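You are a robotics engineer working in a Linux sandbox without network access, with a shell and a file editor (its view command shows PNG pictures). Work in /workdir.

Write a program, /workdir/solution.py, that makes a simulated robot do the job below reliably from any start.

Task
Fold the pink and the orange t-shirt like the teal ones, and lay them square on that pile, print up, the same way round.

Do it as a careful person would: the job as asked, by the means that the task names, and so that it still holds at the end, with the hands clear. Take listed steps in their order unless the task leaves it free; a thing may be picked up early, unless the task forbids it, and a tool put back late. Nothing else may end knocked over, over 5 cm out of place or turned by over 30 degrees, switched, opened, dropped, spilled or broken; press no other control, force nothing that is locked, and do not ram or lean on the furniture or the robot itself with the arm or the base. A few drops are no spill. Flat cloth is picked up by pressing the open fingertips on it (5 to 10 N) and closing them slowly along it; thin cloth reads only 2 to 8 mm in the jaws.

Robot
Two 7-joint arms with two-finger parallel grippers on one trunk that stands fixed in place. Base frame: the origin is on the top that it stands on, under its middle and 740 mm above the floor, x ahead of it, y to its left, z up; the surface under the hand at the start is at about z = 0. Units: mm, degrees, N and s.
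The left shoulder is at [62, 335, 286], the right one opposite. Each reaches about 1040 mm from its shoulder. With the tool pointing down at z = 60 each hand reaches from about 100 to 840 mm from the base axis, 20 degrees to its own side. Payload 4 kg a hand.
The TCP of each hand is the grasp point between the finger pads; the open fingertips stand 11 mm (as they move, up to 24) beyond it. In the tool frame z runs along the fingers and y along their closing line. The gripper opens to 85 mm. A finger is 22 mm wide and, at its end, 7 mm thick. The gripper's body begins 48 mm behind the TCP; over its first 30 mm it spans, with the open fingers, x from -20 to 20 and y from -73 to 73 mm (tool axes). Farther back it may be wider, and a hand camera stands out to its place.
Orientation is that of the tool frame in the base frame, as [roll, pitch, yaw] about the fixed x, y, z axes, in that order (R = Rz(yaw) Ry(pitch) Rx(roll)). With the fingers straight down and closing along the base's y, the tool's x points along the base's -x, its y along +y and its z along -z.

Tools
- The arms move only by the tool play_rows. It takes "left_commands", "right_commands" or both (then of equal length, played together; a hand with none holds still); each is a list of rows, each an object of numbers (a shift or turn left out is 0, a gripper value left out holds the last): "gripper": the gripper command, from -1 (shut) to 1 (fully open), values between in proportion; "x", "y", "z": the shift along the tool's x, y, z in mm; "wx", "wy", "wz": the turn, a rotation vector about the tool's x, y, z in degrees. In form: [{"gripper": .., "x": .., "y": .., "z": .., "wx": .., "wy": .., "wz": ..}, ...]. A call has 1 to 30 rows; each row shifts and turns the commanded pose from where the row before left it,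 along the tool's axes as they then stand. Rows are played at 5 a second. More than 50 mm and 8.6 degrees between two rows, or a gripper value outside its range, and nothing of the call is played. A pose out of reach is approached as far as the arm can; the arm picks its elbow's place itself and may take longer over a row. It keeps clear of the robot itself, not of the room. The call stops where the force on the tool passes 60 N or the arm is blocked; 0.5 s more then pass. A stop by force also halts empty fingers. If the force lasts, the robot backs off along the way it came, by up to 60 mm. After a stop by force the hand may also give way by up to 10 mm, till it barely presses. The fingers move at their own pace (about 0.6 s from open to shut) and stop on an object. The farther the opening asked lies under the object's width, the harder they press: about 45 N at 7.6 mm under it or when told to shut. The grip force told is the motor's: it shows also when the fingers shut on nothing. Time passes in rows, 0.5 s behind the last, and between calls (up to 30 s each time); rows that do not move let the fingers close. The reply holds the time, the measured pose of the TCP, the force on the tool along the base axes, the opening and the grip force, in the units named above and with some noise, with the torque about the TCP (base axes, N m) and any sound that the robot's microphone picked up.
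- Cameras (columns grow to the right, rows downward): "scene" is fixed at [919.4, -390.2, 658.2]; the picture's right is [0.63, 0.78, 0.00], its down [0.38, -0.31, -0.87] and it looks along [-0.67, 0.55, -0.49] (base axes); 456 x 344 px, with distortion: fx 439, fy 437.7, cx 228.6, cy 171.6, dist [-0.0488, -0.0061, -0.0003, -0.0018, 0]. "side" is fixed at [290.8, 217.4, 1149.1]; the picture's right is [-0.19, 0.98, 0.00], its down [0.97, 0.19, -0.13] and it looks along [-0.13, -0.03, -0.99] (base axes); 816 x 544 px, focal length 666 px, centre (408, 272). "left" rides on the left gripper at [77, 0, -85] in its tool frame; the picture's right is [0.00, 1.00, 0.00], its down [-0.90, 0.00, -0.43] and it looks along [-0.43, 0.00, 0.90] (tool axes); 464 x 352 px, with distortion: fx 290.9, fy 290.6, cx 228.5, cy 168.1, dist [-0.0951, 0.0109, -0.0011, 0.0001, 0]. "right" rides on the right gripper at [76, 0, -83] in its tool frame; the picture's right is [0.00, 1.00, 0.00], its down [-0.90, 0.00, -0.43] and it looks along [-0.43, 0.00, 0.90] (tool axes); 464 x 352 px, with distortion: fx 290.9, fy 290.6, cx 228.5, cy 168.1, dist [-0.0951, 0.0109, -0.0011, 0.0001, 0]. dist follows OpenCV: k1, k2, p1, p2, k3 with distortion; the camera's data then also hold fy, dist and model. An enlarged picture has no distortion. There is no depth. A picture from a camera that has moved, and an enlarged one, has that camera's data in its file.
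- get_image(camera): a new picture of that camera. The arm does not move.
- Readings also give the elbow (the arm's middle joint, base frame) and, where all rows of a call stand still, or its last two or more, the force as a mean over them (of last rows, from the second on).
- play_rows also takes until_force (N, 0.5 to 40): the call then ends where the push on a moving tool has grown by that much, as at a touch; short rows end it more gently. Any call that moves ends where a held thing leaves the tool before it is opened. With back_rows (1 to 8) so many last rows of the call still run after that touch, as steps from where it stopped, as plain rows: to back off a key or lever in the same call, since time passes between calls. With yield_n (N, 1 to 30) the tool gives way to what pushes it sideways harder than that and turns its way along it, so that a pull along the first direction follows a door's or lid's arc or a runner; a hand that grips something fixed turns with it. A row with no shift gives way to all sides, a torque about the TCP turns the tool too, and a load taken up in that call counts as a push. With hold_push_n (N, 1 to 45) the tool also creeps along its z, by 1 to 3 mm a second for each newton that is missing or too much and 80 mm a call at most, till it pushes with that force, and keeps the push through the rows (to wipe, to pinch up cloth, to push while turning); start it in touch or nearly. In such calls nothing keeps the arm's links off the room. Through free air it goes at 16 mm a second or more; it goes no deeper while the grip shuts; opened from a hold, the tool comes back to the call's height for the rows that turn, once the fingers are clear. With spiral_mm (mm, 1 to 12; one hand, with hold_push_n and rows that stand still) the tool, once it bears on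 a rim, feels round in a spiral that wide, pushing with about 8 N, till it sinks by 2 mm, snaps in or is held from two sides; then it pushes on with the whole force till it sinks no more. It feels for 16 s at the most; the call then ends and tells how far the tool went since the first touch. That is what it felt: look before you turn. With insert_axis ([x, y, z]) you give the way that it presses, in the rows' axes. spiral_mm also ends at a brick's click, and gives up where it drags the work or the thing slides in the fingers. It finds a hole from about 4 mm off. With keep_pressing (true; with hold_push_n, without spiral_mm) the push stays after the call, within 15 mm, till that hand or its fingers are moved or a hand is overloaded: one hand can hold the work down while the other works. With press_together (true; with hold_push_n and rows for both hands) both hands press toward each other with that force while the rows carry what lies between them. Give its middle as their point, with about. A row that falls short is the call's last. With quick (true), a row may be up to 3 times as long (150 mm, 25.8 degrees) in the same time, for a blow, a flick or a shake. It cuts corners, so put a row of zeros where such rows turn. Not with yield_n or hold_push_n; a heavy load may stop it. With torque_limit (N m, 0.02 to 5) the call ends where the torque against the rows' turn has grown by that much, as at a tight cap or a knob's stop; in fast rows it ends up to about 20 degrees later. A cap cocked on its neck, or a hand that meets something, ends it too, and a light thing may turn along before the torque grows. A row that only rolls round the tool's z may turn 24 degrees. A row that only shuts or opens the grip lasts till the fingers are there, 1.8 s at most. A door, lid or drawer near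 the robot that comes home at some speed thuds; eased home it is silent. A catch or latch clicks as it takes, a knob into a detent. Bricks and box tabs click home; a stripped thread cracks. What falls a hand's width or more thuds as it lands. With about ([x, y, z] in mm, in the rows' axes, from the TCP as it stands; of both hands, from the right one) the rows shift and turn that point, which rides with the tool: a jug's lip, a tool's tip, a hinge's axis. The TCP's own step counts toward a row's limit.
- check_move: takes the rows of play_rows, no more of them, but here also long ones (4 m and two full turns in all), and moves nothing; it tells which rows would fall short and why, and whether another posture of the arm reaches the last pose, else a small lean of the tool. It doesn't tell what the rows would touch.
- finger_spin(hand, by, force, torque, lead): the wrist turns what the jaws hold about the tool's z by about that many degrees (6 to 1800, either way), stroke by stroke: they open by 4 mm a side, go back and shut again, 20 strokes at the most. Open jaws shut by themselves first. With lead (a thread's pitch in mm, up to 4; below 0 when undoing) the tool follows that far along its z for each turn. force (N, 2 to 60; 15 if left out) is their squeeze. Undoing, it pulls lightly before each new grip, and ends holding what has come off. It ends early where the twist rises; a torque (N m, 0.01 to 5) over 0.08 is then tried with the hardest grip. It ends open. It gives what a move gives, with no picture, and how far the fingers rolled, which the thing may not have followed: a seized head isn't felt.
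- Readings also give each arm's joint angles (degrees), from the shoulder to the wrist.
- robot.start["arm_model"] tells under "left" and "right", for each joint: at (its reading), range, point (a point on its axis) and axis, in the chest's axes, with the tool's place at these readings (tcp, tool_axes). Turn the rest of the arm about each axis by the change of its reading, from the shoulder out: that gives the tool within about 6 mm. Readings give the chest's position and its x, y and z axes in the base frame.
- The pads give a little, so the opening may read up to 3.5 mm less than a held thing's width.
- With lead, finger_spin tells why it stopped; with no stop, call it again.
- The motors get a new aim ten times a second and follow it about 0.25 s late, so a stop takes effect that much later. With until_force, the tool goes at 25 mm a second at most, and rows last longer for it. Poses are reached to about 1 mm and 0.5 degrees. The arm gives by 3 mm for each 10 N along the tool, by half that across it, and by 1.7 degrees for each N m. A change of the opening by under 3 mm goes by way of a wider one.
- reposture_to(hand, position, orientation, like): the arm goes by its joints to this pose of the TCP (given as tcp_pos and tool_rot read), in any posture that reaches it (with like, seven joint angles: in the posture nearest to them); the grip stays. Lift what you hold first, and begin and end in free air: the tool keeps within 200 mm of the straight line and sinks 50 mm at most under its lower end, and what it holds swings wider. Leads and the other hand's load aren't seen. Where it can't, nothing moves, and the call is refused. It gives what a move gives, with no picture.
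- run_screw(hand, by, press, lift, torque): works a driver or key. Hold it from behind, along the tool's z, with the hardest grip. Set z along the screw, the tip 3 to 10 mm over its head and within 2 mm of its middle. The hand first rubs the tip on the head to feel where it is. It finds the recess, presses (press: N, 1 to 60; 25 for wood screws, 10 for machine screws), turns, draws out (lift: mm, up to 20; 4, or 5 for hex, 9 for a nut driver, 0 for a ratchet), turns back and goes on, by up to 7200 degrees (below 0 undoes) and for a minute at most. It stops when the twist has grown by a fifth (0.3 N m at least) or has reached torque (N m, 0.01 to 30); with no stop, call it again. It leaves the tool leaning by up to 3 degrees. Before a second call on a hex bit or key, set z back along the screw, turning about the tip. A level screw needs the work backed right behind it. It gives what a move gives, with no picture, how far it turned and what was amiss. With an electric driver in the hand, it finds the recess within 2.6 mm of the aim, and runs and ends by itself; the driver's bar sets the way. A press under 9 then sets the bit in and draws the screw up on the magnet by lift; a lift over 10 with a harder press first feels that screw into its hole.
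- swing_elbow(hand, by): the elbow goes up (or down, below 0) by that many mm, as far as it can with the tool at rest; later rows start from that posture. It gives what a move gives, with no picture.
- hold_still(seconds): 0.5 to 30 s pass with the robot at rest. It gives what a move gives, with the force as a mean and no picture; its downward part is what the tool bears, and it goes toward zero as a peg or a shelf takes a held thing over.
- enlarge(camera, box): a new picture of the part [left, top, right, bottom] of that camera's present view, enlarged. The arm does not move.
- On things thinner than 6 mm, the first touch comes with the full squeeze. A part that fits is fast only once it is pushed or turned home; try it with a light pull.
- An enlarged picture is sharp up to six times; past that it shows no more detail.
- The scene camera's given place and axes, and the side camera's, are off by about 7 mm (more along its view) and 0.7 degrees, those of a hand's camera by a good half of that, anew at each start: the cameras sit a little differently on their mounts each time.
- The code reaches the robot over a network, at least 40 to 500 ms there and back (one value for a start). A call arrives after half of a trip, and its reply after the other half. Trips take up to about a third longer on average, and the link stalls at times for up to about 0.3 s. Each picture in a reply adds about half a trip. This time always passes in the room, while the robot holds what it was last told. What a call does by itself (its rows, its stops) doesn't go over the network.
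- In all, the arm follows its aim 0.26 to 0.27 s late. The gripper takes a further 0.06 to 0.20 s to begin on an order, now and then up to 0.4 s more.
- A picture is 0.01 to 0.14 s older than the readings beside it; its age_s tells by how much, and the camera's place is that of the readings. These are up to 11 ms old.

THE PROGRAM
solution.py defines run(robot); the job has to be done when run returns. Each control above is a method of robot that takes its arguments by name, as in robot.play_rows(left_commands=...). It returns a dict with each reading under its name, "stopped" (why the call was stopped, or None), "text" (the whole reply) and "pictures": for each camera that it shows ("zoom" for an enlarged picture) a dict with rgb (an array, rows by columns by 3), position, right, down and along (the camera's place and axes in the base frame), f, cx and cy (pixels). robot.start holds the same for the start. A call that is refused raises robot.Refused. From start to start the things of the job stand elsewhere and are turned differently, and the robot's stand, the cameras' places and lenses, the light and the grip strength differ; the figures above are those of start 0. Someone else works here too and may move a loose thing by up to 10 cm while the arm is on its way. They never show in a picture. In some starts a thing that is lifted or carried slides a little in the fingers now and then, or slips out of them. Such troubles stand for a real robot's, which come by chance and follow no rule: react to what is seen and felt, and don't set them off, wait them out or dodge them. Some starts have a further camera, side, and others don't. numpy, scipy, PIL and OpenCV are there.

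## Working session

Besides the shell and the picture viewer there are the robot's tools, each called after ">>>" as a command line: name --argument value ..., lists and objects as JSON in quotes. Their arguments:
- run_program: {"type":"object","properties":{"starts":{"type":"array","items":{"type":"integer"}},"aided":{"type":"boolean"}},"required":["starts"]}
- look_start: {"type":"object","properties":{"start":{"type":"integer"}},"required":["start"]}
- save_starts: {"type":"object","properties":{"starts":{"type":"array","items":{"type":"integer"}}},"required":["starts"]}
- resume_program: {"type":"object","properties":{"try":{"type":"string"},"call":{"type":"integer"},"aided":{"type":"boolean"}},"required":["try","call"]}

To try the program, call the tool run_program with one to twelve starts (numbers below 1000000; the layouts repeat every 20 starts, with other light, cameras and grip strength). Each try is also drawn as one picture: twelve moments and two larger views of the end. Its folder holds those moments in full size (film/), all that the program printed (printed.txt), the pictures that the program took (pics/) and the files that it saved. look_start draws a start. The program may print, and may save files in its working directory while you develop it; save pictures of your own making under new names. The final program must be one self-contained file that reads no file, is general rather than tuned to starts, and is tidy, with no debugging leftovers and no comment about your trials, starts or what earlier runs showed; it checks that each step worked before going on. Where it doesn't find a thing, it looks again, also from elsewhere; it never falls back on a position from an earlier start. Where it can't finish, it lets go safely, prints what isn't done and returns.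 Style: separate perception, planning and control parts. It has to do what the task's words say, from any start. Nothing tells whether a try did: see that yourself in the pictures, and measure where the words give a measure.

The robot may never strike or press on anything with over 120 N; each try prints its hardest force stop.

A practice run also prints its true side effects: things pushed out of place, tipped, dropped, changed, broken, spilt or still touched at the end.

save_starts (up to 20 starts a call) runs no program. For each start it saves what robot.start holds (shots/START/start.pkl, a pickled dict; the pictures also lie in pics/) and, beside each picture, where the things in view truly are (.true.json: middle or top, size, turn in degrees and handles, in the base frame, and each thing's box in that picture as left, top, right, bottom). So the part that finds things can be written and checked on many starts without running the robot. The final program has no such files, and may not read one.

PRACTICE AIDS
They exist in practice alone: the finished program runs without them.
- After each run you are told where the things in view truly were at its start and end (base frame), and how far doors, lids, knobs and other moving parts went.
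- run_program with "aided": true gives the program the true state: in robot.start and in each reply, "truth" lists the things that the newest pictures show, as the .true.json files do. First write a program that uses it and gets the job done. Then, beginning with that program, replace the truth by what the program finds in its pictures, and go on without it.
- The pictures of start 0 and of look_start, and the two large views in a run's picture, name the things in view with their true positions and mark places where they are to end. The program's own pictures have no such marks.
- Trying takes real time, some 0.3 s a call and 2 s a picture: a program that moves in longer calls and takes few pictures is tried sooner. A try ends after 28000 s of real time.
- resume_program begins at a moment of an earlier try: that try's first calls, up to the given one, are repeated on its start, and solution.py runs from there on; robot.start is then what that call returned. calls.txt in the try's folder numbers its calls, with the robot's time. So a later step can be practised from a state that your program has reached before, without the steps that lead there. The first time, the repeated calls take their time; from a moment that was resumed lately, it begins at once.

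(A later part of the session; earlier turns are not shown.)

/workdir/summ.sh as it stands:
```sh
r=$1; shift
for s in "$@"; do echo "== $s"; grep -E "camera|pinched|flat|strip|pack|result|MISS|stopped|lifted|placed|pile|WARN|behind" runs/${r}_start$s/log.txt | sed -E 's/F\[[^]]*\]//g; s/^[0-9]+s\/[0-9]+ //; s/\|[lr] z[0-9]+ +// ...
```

```bash
cd /workdir; sed -i 's/|WARN"/|WARN|behind"/' summ.sh; bash summ.sh 016 1 8 2 3 5 7 12 9; ls runs/016_start1/*.png
```

```text
== 1
 camera left [-4.5 3.5]; pile [ 18. 547.2] 1.2 218.3 181.7; camera right [-1.5 0.5];pinched w2.4 w2.7; flat [51.3 -0.9] -0.7 444.3 163.4 -162.8;pinched w6.6 w2.3;pinched w2.7 w3.5; strip [54.7 2.4] -1.2 434.5 [(86, -87), (89, -89), (88, -88), (88, -88)];pinched w7.3 w7.1; MISS left 93 [174. 68. 139.] [101.0, 30.2, 27.8, 145.1, 8.5, -0.6, -167.8]; MISS right 90 [166. -68. 136.] [105.9, 30.5, 29.0, 145.1, 9.5, 0.8, -176.5]; MISS left 205 [300. 180. 220.] [88.6, 22.0, 20.7, 145.1, 26.5, 5.8, -171.9]; MISS right 235 [ 300. -180. 220.] [102.6, 27.5, 28.0, 145.0, 11.7, 3.0, -173.5]; MISS left 272 [330. 150. 330.] [74.9, 16.0, 9.5, 143.2, 25.9, 12.9, -160.0]; MISS right 418 [ 370. -330. 330.] [99.9, 25.5, 26.8, 144.9, 13.4, 4.6, -170.9]; pack [271.9 -0.5] -0.9 235.4 184.1; MISS left 236 [230. 80. 220.] [70.8, 3.9, -8.6, 80.8, 19.7, 92.3, -81.8]; MISS right 300 [ 430. -150. 220.] [99.6, 24.7, 27.9, 144.9, 15.7, 4.9, -168.3]; MISS left 379 [168. 1. 51.] [70.8, 3.9, -8.6, 83.7, 19.1, 90.1, -87.2]; MISS right 205 [384. -14. 53.] [101.2, 25.0, 30.1, 145.3, 17.9, 3.5, -166.3]; MISS left 212 [168. 1. 29.] [73.4, 10.6, -7.6, 110.5, 18.4, 60.1, -137.0]; MISS right 142 [384. -14. 31.] [20.2, 68.6, -85.6, 145.2, -79.1, -85.7, -18.6]; MISS left 26 [223. 1. 237.] [73.4, 11.1, -7.0, 111.0, 18.3, 59.0, -139.8]; MISS right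 26 [226. -41. 64.] [19.9, 70.3, -85.7, 145.1, -77.8, -86.9, -16.6];pinched w45.8 w46.1; behind 1.0; MISS left 16 [174. 1. 49.] [93.1, 28.9, 17.9, 128.5, 3.2, 18.9, -169.6]; stopped stopped in row 4 (left hand): the force on the tool passed its limit at 69 N (the readings are from after the stop) (hand; MISS left 26 [174. 1. 27.] [95.8, 30.8, 20.5, 130.3, -1.0, 14.5, -166.4]; MISS left 11 [202. -7. 58.] [99.0, 31.9, 27.0, 127.3, -5.3, 19.3, -157.9];pinched w0.1 w46.1; MISS left 10 [192. -7. 78.] [100.3, 30.8, 28.7, 125.9, -3.2, 23.4, -158.7]; MISS left 12 [179. 1. 47.] [95.5, 31.0, 23.7, 127.5, -9.5, 19.9, -156.0]; MISS left 16 [179. 1. 25.] [95.5, 33.6, 22.4, 129.5, -11.8, 14.1, -154.8]; stopped stopped in row 8 (left hand): the force on the tool passed its limit at 75 N (the readings are from after the stop) (hand;pinched w2.5 w46.3; MISS left 53 [260. 1. 125.] [100.6, 28.2, 34.5, 126.9, -6.3, 23.9, -152.3]; behind 0.9; MISS left 27 [210. 2. 65.] [100.7, 28.2, 34.6, 126.9, -6.2, 23.9, -152.4]; MISS left 94 [203. 7. 182.] [101.1, 28.3, 35.0, 126.7, -6.1, 24.3, -152.8]; MISS left 55 [188. 1. 45.] [101.1, 28.1, 34.8, 126.9, -6.0, 23.9, -152.5]; MISS left 18 [188. 1. 23.] [93.2, 34.0, 23.5, 128.1, -16.1, 15.8, -149.5]; MISS left 12 [229. -5. 54.] [87.5, 32.4, 17.4, 125.4, 7.8, 19.7, -167.3];pinched w2.5 w47.5; MISS left 172 [298. 24. 210.] [88.3, 32.3, 19.2, 123.0, 5.3, 23.3, -163.9]; MISS right 188 [387. 0. 205.] [9.5, 78.1, -86.1, 142.4, -69.9, -88.1, 3.7];lifted w2.5 w45.7; stopped stopped in row 5 (left hand): the force on the tool passed its limit at 70 N (the readings are from after the stop) (hand; MISS left 578 [ -6. 547. 210.] [81.6, 20.7, 24.8, 132.1, 16.7, 19.2, -148.5]; MISS right 590 [ 86. 534. 205.] [1.3, 62.1, -81.1, 127.1, -77.2, -61.6, 36.4]; MISS left 419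 [-31. 546. 79.] [-43.7, 11.4, -113.9, 147.7, 39.1, 39.4, -177.9]; MISS right 328 [112. 535. 73.] [19.1, 72.6, -79.0, 110.4, -68.7, -43.1, 68.5];placed w2.4 w45.6; MISS right 27 [287. 244. 201.] [21.7, 64.1, -86.0, 98.9, -92.3, -50.8, 85.8]; MISS right 46 [ 370. -330. 330.] [-60.4, 45.8, -126.3, 104.2, -139.9, -103.8, 113.2]; result [204.2 279. ] 7.3 99.1 50.9; MISS right 11 [414. 466. 207.] [51.4, 78.3, -98.7, 29.2, -86.0, -69.3, 175.4];pinched w2.3 w2.5; MISS left 302 [420. 148. 454.] [6.3, 5.5, 29.8, 81.4, -2.9, 94.2, -69.2]; MISS right 331 [ 420. -148. 454.] [34.7, 64.2, -125.9, 48.6, -85.0, -118.2, 175.4]; MISS left 554 [ 93. 143. 34.] [39.4, 9.6, 59.7, 81.9, -8.3, 93.3, -72.5]; MISS right 553 [ 93. -143. 34.] [28.8, 63.3, -123.3, 52.9, -91.4, -117.6, 175.1]; MISS left 64 [421. 387. 501.] [38.5, 9.6, 59.6, 76.2, -8.5, 98.8, -72.5]; MISS right 80 [400. 131. 486.] [28.7, 61.2, -121.9, 51.3, -93.5, -117.5, 175.8]; flat [369.7 122.3] 73.0 346.6 75.0 -67.1;pinched w3.5 w6.2; MISS right 232 [485. 334. 52.] [21.9, 68.4, -77.5, 64.6, -115.1, -88.3, 141.4]; MISS left 149 [454. 158. 50.] [62.8, 22.3, 42.0, 119.9, -29.7, 47.6, -44.4]; MISS right 222 [485. 334. 30.] [23.5, 69.9, -77.4, 61.2, -114.5, -87.8, 145.1]; MISS left 158 [454. 158. 28.] [61.5, 22.5, 41.6, 120.9, -31.5, 46.1, -43.5]; MISS right 21 [439. 144. 125.] [24.0, 70.5, -77.3, 60.8, -114.2, -88.2, 147.6]; MISS left 22 [326. 127. 135.] [62.2, 23.4, 41.9, 121.1, -32.2, 45.4, -45.9];pinched w38.5 w38.8; MISS right 215 [565. 310. 46.] [24.9, 70.6, -76.8, 60.2, -113.9, -88.8, 147.8]; MISS left 171 [493. 146. 34.] [62.1, 23.6, 41.4, 123.1, -34.5, 41.2, -45.6];
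== 8
 camera left [ 1.5 -0.5]; pile [ 18.8 546.7] 1.8 214.9 179.0; camera right [ 4.5 -3.5];pinched w1.9 w2.3; flat [74.3 7.8] -2.4 429.3 155.5 -155.9;pinched w4.1 w4.0;pinched w5.5 w4.8; strip [73.5 4.4] -2.1 425.2 [(82, -84), (87, -86), (87, -87), (87, -89)];pinched w6.1 w4.2; pack [282.5 -6.6] -2.4 239.4 177.1;pinched w2.1 w4.5; behind 0.8;pinched w3.8 w4.5; behind 1.0;pinched w3.8 w4.5;lifted w3.3 w4.5; MISS left 493 [-18. 546. 214.] [40.1, 3.0, 43.6, 125.7, -20.7, 43.3, -26.9]; MISS right 523 [ 90. 535. 208.] [175.4, -64.4, 91.8, 103.4, 87.7, 45.1, -67.8]; stopped stopped in row 2 (right hand): the arm was blocked; the commanded pose is now the measured one; MISS left 373 [-44. 545. 79.] [-140.6, 30.5, -126.3, 144.5, 17.5, 37.7, -60.6]; MISS right 470 [116. 535. 73.] [177.3, -66.6, 91.4, 105.0, 87.8, 38.7, -68.0];placed w3.6 w4.0; MISS left 97 [237. 368. 296.] [-142.1, 30.6, -127.7, 144.6, 18.2, 39.2, -61.0]; MISS right 95 [438. 197. 308.] [176.5, -66.0, 91.6, 104.8, 87.7, 39.5, -67.9]; MISS right 533 [ 370. -330. 330.] [176.5, -66.0, 91.6, 104.8, 87.7, 39.5, -67.9];
== 2
 camera left [3.5 2.5]; pile [ 14.2 546.3] 1.8 219.8 182.2; camera right [-4.5 5.5];pinched w3.2 w2.8; flat [59. 9.6] -2.5 432.7 160.9 -161.4;pinched w5.7 w2.4;pinched w2.3 w3.4; strip [59.6 16.6] -4.0 429.1 [(84, -85), (87, -87), (87, -88), (87, -88)];pinched w7.2 w7.6; MISS left 17 [201. 76. 45.] [90.8, 25.3, 24.5, 145.0, 23.0, 1.5, -173.3]; pack [270.9 2. ] -3.0 237.4 195.7;pinched w2.5 w6.8; behind 1.0;pinched w2.3 w6.8; behind 1.0;pinched w3.5 w6.8;lifted w3.5 w6.3; MISS left 494 [-16. 545. 212.] [20.1, 3.6, 22.6, 125.0, -20.0, 42.6, -28.2]; MISS right 527 [ 84. 534. 207.] [175.5, -62.0, 95.2, 103.3, 85.3, 41.0, -66.8]; stopped stopped in row 2 (right hand): the held thing left the tool; the commanded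 pose is now the measured one; MISS left 419 [-42. 545. 79.] [-111.4, 21.8, -111.5, 138.1, 17.8, 37.9, -67.2]; MISS right 524 [110. 535. 73.] [175.1, -65.6, 91.3, 103.9, 88.8, 44.7, -67.8];placed w3.9 w0.0; MISS right 504 [ 370. -330. 330.] [175.4, -54.7, 90.7, 99.3, 69.3, 44.3, -53.3]; result [218.5 375. ] 3.2 61.1 119.4;pinched w2.3 w4.3; flat [62.2 -2.7] -2.1 429.2 160.3 -160.1;pinched w11.6 w2.4;pinched w2.2 w2.7; strip [67.3 15. ] -10.8 426.6 [(73, -95), (87, -82), (96, -68), (51, -56)]; MISS left 10 [481. -23. 38.] [31.4, 68.4, 4.5, 47.5, -19.7, 91.1, -105.3];pinched w2.3 w3.3; MISS left 18 [215. 28. 45.] [100.0, 31.7, 33.7, 145.0, 33.5, -8.3, -175.6]; MISS left 8 [194. 51. 142.] [107.3, 11.5, 36.4, 139.7, 16.1, 17.4, -156.8]; MISS left 16 [300. 180. 220.] [58.8, 4.6, 24.5, 117.9, 0.5, 59.8, -75.6]; MISS right 19 [ 300. -180. 220.] [75.8, 3.7, 42.3, 119.1, -0.8, 58.6, -72.1]; pack [277. -23.7] -14.4 228.9 230.8;pinched w2.5 w6.6; behind 0.7;pinched w2.7 w6.6; behind 1.0;pinched w4.4 w6.6;lifted w4.4 w6.5; MISS left 471 [-26. 545. 239.] [50.0, -6.1, 50.4, 126.4, -8.9, 46.1, -40.5]; MISS right 529 [ 81. 534. 233.] [175.3, -59.6, 93.2, 101.1, 80.4, 42.9, -64.1]; stopped stopped in row 2 (right hand): the held thing left the tool; the commanded pose is now the measured one; MISS left 443 [-51. 544. 104.] [-5.0, -10.0, 7.4, 133.5, -14.4, 46.8, -31.9]; MISS right 529 [106. 535. 98.] [175.1, -61.5, 91.2, 101.3, 82.7, 44.6, -65.3];placed w4.0 w0.0; MISS right 503 [ 370. -330. 330.] [175.3, -52.0, 90.0, 96.3, 64.9, 46.0, -51.3]; result [-177.5 563.5] 0.0 45.0 381.0;
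== 3
 camera left [-1. -1.]; pile [ 19.7 546.7] 1.8 212.9 175.3; camera right [-1.5 8.5];pinched w1.6 w1.7; flat [69.2 0.3] 1.1 439.9 163.4 -163.8;pinched w1.9 w2.4;pinched w2.6 w2.9; strip [68.2 -0.1] 1.7 440.5 [(82, -82), (85, -84), (86, -87), (87, -88)];pinched w3.9 w7.2; pack [278.3 13.3] 3.8 237.0 183.5;pinched w1.6 w6.5; behind 0.8;pinched w2.5 w6.5; behind 1.0;pinched w4.4 w6.5;lifted w4.4 w6.2; MISS left 494 [-16. 546. 213.] [52.1, 4.2, 57.1, 126.0, -23.3, 43.3, -23.7]; MISS right 526 [ 88. 534. 207.] [175.4, -64.6, 92.1, 103.4, 87.9, 45.0, -68.2]; stopped stopped in row 2 (left hand): the arm was blocked; the commanded pose is now the measured one; MISS left 364 [-41. 545. 79.] [-139.7, -34.9, -45.7, 146.7, -39.8, 83.5, 52.1]; MISS right 481 [114. 535. 73.] [177.1, -65.5, 92.0, 104.8, 87.1, 39.9, -68.3];placed w4.0 w2.1; MISS left 96 [217. 347. 291.] [-139.8, -35.0, -45.5, 146.1, -39.3, 83.0, 52.1]; MISS right 96 [445. 190. 305.] [176.5, -65.0, 92.3, 104.7, 87.5, 40.4, -68.5]; MISS right 529 [ 370. -330. 330.] [176.5, -65.0, 92.3, 104.7, 87.5, 40.4, -68.5]; result [250.5 293.5] 0.0 21.0 59.0; MISS left 169 [330. 150. 330.] [-25.9, 0.9, -28.7, 101.5, 0.3, 77.8, -2.7]; MISS right 529 [ 370. -330. 330.] [176.5, -65.0, 92.4, 104.5, 87.2, 40.3, -68.2]; MISS left 306 [416. 730. 204.] [-33.6, -6.9, 29.0, 91.9, -13.1, 84.0, 55.5]; MISS right 286 [412. 467. 207.] [176.5, -65.0, 92.4, 104.6, 87.4, 40.3, -68.4]; MISS left 403 [416. 730. 49.] [-33.7, -4.6, 27.5, 94.8, -12.0, 78.9, 47.4]; MISS right 328 [412. 467. 52.] [176.5, -64.9, 92.4, 104.6, 87.4, 40.3, -68.5];
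== 5
 camera left [-5. 0.]; pile [ 16.2 545.2] 1.8 217.8 180.2; camera right [ 2.5 -4.5];pinched w3.1 w2.7; flat [59.8 4.4] 0.2 435.4 157.2 -156.8;pinched w4.9 w5.0;pinched w4.8 w6.1; strip [61.7 6.9] -0.6 429.8 [(82, -82), (86, -86), (88, -86), (89, -88)];pinched w4.0 w3.6; MISS left 10 [197. 76. 45.] [95.4, 27.8, 27.4, 145.2, 13.7, 0.3, -169.6]; MISS left 91 [181. 76. 148.] [101.8, 27.5, 28.8, 145.0, 10.9, 3.0, -171.6]; MISS right 92 [177. -64. 139.] [105.3, 30.1, 28.7, 144.5, 10.5, 1.6, -176.5]; pack [274. 14.8] 1.2 238.4 192.1;pinched w0.0 w6.4;pinched w1.1 w6.4;pinched w3.5 w6.4; behind 1.0;pinched w3.8 w6.4; behind 1.0;pinched w4.8 w6.4;lifted w4.5 w6.4;placed w4.5 w5.4; result [ 49.8 551.5] -2.5 257.4 194.7;pinched w3.5 w3.6; flat [53. -8.8] -0.1 441.9 162.9 -163.1;pinched w4.7 w3.0;pinched w3.7 w4.5; strip [ 54.8 -10.1] 0.7 434.8 [(81, -85), (86, -86), (87, -87), (87, -89)];pinched w5.7 w6.6; MISS right 19 [190. -80. 45.] [94.9, 25.0, 25.6, 144.8, 19.9, 4.1, -176.5]; MISS left 90 [173. 60. 138.] [106.4, 29.9, 29.1, 144.3, 5.6, 1.7, -172.5]; MISS right 90 [174. -79. 156.] [102.7, 24.8, 28.4, 145.1, 14.8, 5.8, -176.5]; pack [275. -13.5] 0.0 226.0 183.0;pinched w2.4 w6.0; behind 1.0;pinched w3.9 w6.0; behind 1.0;pinched w3.2 w6.0;lifted w3.2 w5.5;placed w2.8 w3.5; result [ 17.4 541.5] -1.6 217.6 167.6;
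== 7
 camera left [-3. -2.]; pile [ 17.6 546.7] 1.5 217.1 180.1; camera right [2. 7.];pinched w3.5 w3.8; flat [48.4 0.5] -3.7 436.9 158.7 -158.4;pinched w5.4 w2.2;pinched w3.4 w4.6; strip [50.2 1.4] -3.8 430.2 [(78, -77), (81, -83), (83, -83), (84, -83)];pinched w5.2 w2.9; pack [272.7 -0.3] -2.0 226.2 197.2;pinched w2.3 w6.6; behind 1.0;pinched w3.5 w6.6; behind 0.4;lifted w3.1 w5.8; MISS left 498 [-22. 546. 214.] [56.7, 4.1, 62.2, 125.7, -22.9, 44.1, -23.8]; MISS right 529 [ 83. 534. 208.] [175.4, -63.1, 93.6, 103.4, 87.0, 42.9, -67.8]; stopped stopped in row 2 (left hand): the arm was blocked; the commanded pose is now the measured one; MISS left 285 [-48. 545. 79.] [-171.3, -30.8, -50.4, 146.5, -32.8, 79.1, 72.6]; MISS right 484 [108. 535. 73.] [177.1, -65.7, 92.0, 104.3, 87.0, 39.5, -66.8];placed w2.4 w2.5; MISS left 98 [145. 408. 281.] [-171.6, -30.9, -50.4, 145.8, -32.7, 78.7, 72.1]; MISS right 98 [459. 192. 308.] [176.5, -65.0, 92.4, 104.3, 87.7, 39.8, -67.9]; MISS right 531 [ 370. -330. 330.] [176.5, -65.0, 92.4, 104.3, 87.7, 39.8, -67.9]; result [221.7 390.2] 41.9 123.8 223.5; MISS left 169 [330. 150. 330.] [-26.7, 0.6, -29.4, 101.7, 0.5, 77.5, -2.8]; MISS right 531 [ 370. -330. 330.] [176.5, -65.0, 92.4, 104.3, 87.7, 39.8, -67.9]; MISS left 307 [417. 733. 204.] [-34.1, -6.3, 28.3, 91.4, -12.8, 84.7, 54.9]; MISS right 282 [413. 466. 207.] [176.5, -65.1, 92.4, 104.3, 87.7, 39.8, -67.9]; MISS left 400 [417. 733. 49.] [-34.3, -3.9, 27.4, 94.7, -12.7, 79.0, 47.8]; MISS right 326 [413. 466. 52.] [176.5, -65.0, 92.4, 104.3, 87.7, 39.8, -67.9];
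== 12
 camera left [0.5 0.5]; pile [ 17. 499.] 1.2 222.3 189.1; camera right [-1. 3.];pinched w2.0 w2.4; flat [61.7 -4. ] -1.0 441.5 163.2 -163.9;pinched w3.3 w4.1;pinched w3.8 w4.0; strip [61.3 -8.1] 0.8 440.4 [(94, -93), (95, -96), (95, -93), (93, -95)];pinched w4.6 w3.8; pack [283.2 -9.5] 0.9 232.7 194.0;pinched w2.3 w3.0; behind 1.0;pinched w2.6 w3.0; behind 1.0;pinched w4.4 w3.0;lifted w4.4 w3.0;placed w4.1 w3.0; result [ 25.7 492.8] -2.8 228.7 176.9;pinched w2.7 w2.4; flat [55.6 4.1] -1.3 444.4 158.7 -159.5;pinched w4.4 w3.7;pinched w4.5 w4.0; strip [57. 3.1] -1.2 437.0 [(87, -89), (93, -92), (94, -92), (89, -95)];pinched w4.3 w4.5; pack [279.5 -4. ] 0.0 225.0 202.0;pinched w2.6 w3.6; behind 1.0;pinched w4.1 w3.6; behind 1.0;pinched w4.1 w3.6;lifted w3.9 w3.6;placed w3.9 w3.6; result [ 28.6 497.7] -6.7 204.6 194.7;
== 9
 camera left [2. 4.]; pile [ 15.2 545.6] 1.8 221.8 183.0; camera right [4. 4.];pinched w2.1 w2.8; flat [62.5 4.5] -2.1 444.1 159.3 -160.0;pinched w3.3 w2.6;pinched w1.4 w4.4; strip [62.1 -5.9] -0.4 437.6 [(92, -91), (95, -95), (95, -95), (93, -93)];pinched w5.2 w4.8; MISS left 93 [180. 67. 139.] [100.0, 30.1, 27.8, 144.8, 13.0, -0.5, -173.9]; MISS right 92 [178. -81. 136.] [-63.6, -42.8, -116.5, 145.1, -91.2, 26.4, -60.9]; pack [276.2 -6.4] -0.8 247.6 194.4;pinched w0.0 w4.1;pinched w1.4 w4.1; behind 1.0;pinched w2.2 w4.1; behind 1.0;pinched w4.4 w4.1;lifted w4.4 w4.1;placed w4.4 w4.1; result [ 54.7 528. ] 28.5 268.8 186.3;pinched w2.0 w4.0; flat [56.3 -4.9] -2.1 448.4 164.7 -164.8;pinched w2.4 w1.9;pinched w2.4 w3.7; MISS left 74 [121. -14. 125.] [25.3, 106.2, -116.8, 138.3, 97.7, 101.8, -152.2]; MISS right 63 [394. 13. 136.] [-101.3, -62.4, -121.5, 77.7, -32.6, 77.4, -23.9]; MISS right 202 [ 400. -200. 200.] [-101.0, -56.2, -119.8, 87.4, -32.8, 71.9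, -17.1]; MISS left 197 [220. 80. 200.] [24.7, 104.7, -117.8, 138.0, 95.3, 101.9, -152.4]; strip [59.8 -9.1] -1.4 442.3 [(83, -84), (87, -85), (87, -87), (88, -90)];pinched w5.5 w4.3; MISS right 9 [194. -85. 45.] [-62.8, -43.0, -112.2, 144.5, -85.4, 28.6, -65.6]; stopped stopped in row 7 (right hand): the arm was blocked (forearm on something outside); the commanded pose is now the measured; MISS left 87 [183. 57. 138.] [103.9, 29.0, 28.7, 143.7, 6.7, 2.2, -169.1]; MISS right 81 [178. -83. 146.] [-49.4, -54.9, -92.0, 145.0, -79.6, 48.1, -73.4]; pack [279.3 -14.9] -2.4 238.3 186.7;pinched w0.0 w3.8;pinched w2.9 w3.8; behind 1.0;pinched w2.5 w3.8; behind 1.0;pinched w3.9 w3.8;lifted w3.9 w3.8;placed w3.5 w3.6; result [ 29.9 537.7] -1.9 209.9 179.6;
runs/016_start1/film.png
runs/016_start1/s03_hang.png
runs/016_start1/s05_folded.png
runs/016_start1/s06_folded.png
runs/016_start1/s08_halved.png
runs/016_start1/s12_lifted.png
runs/016_start1/s13_over.png
runs/016_start1/s14_placed.png
runs/016_start1/s17_hang.png
runs/016_start1/s19_folded.png
runs/016_start1/s20_folded.png
runs/016_start1/v01_teal.png
runs/016_start1/v02_pink.png
runs/016_start1/v04_pink.png
runs/016_start1/v07_pink.png
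runs/016_start1/v09_pink.png
runs/016_start1/v10_pink.png
runs/016_start1/v11_pink.png
runs/016_start1/v15_pink.png
runs/016_start1/v16_orange.png
runs/016_start1/v18_orange.png
runs/016_start1/v21_orange.png
```

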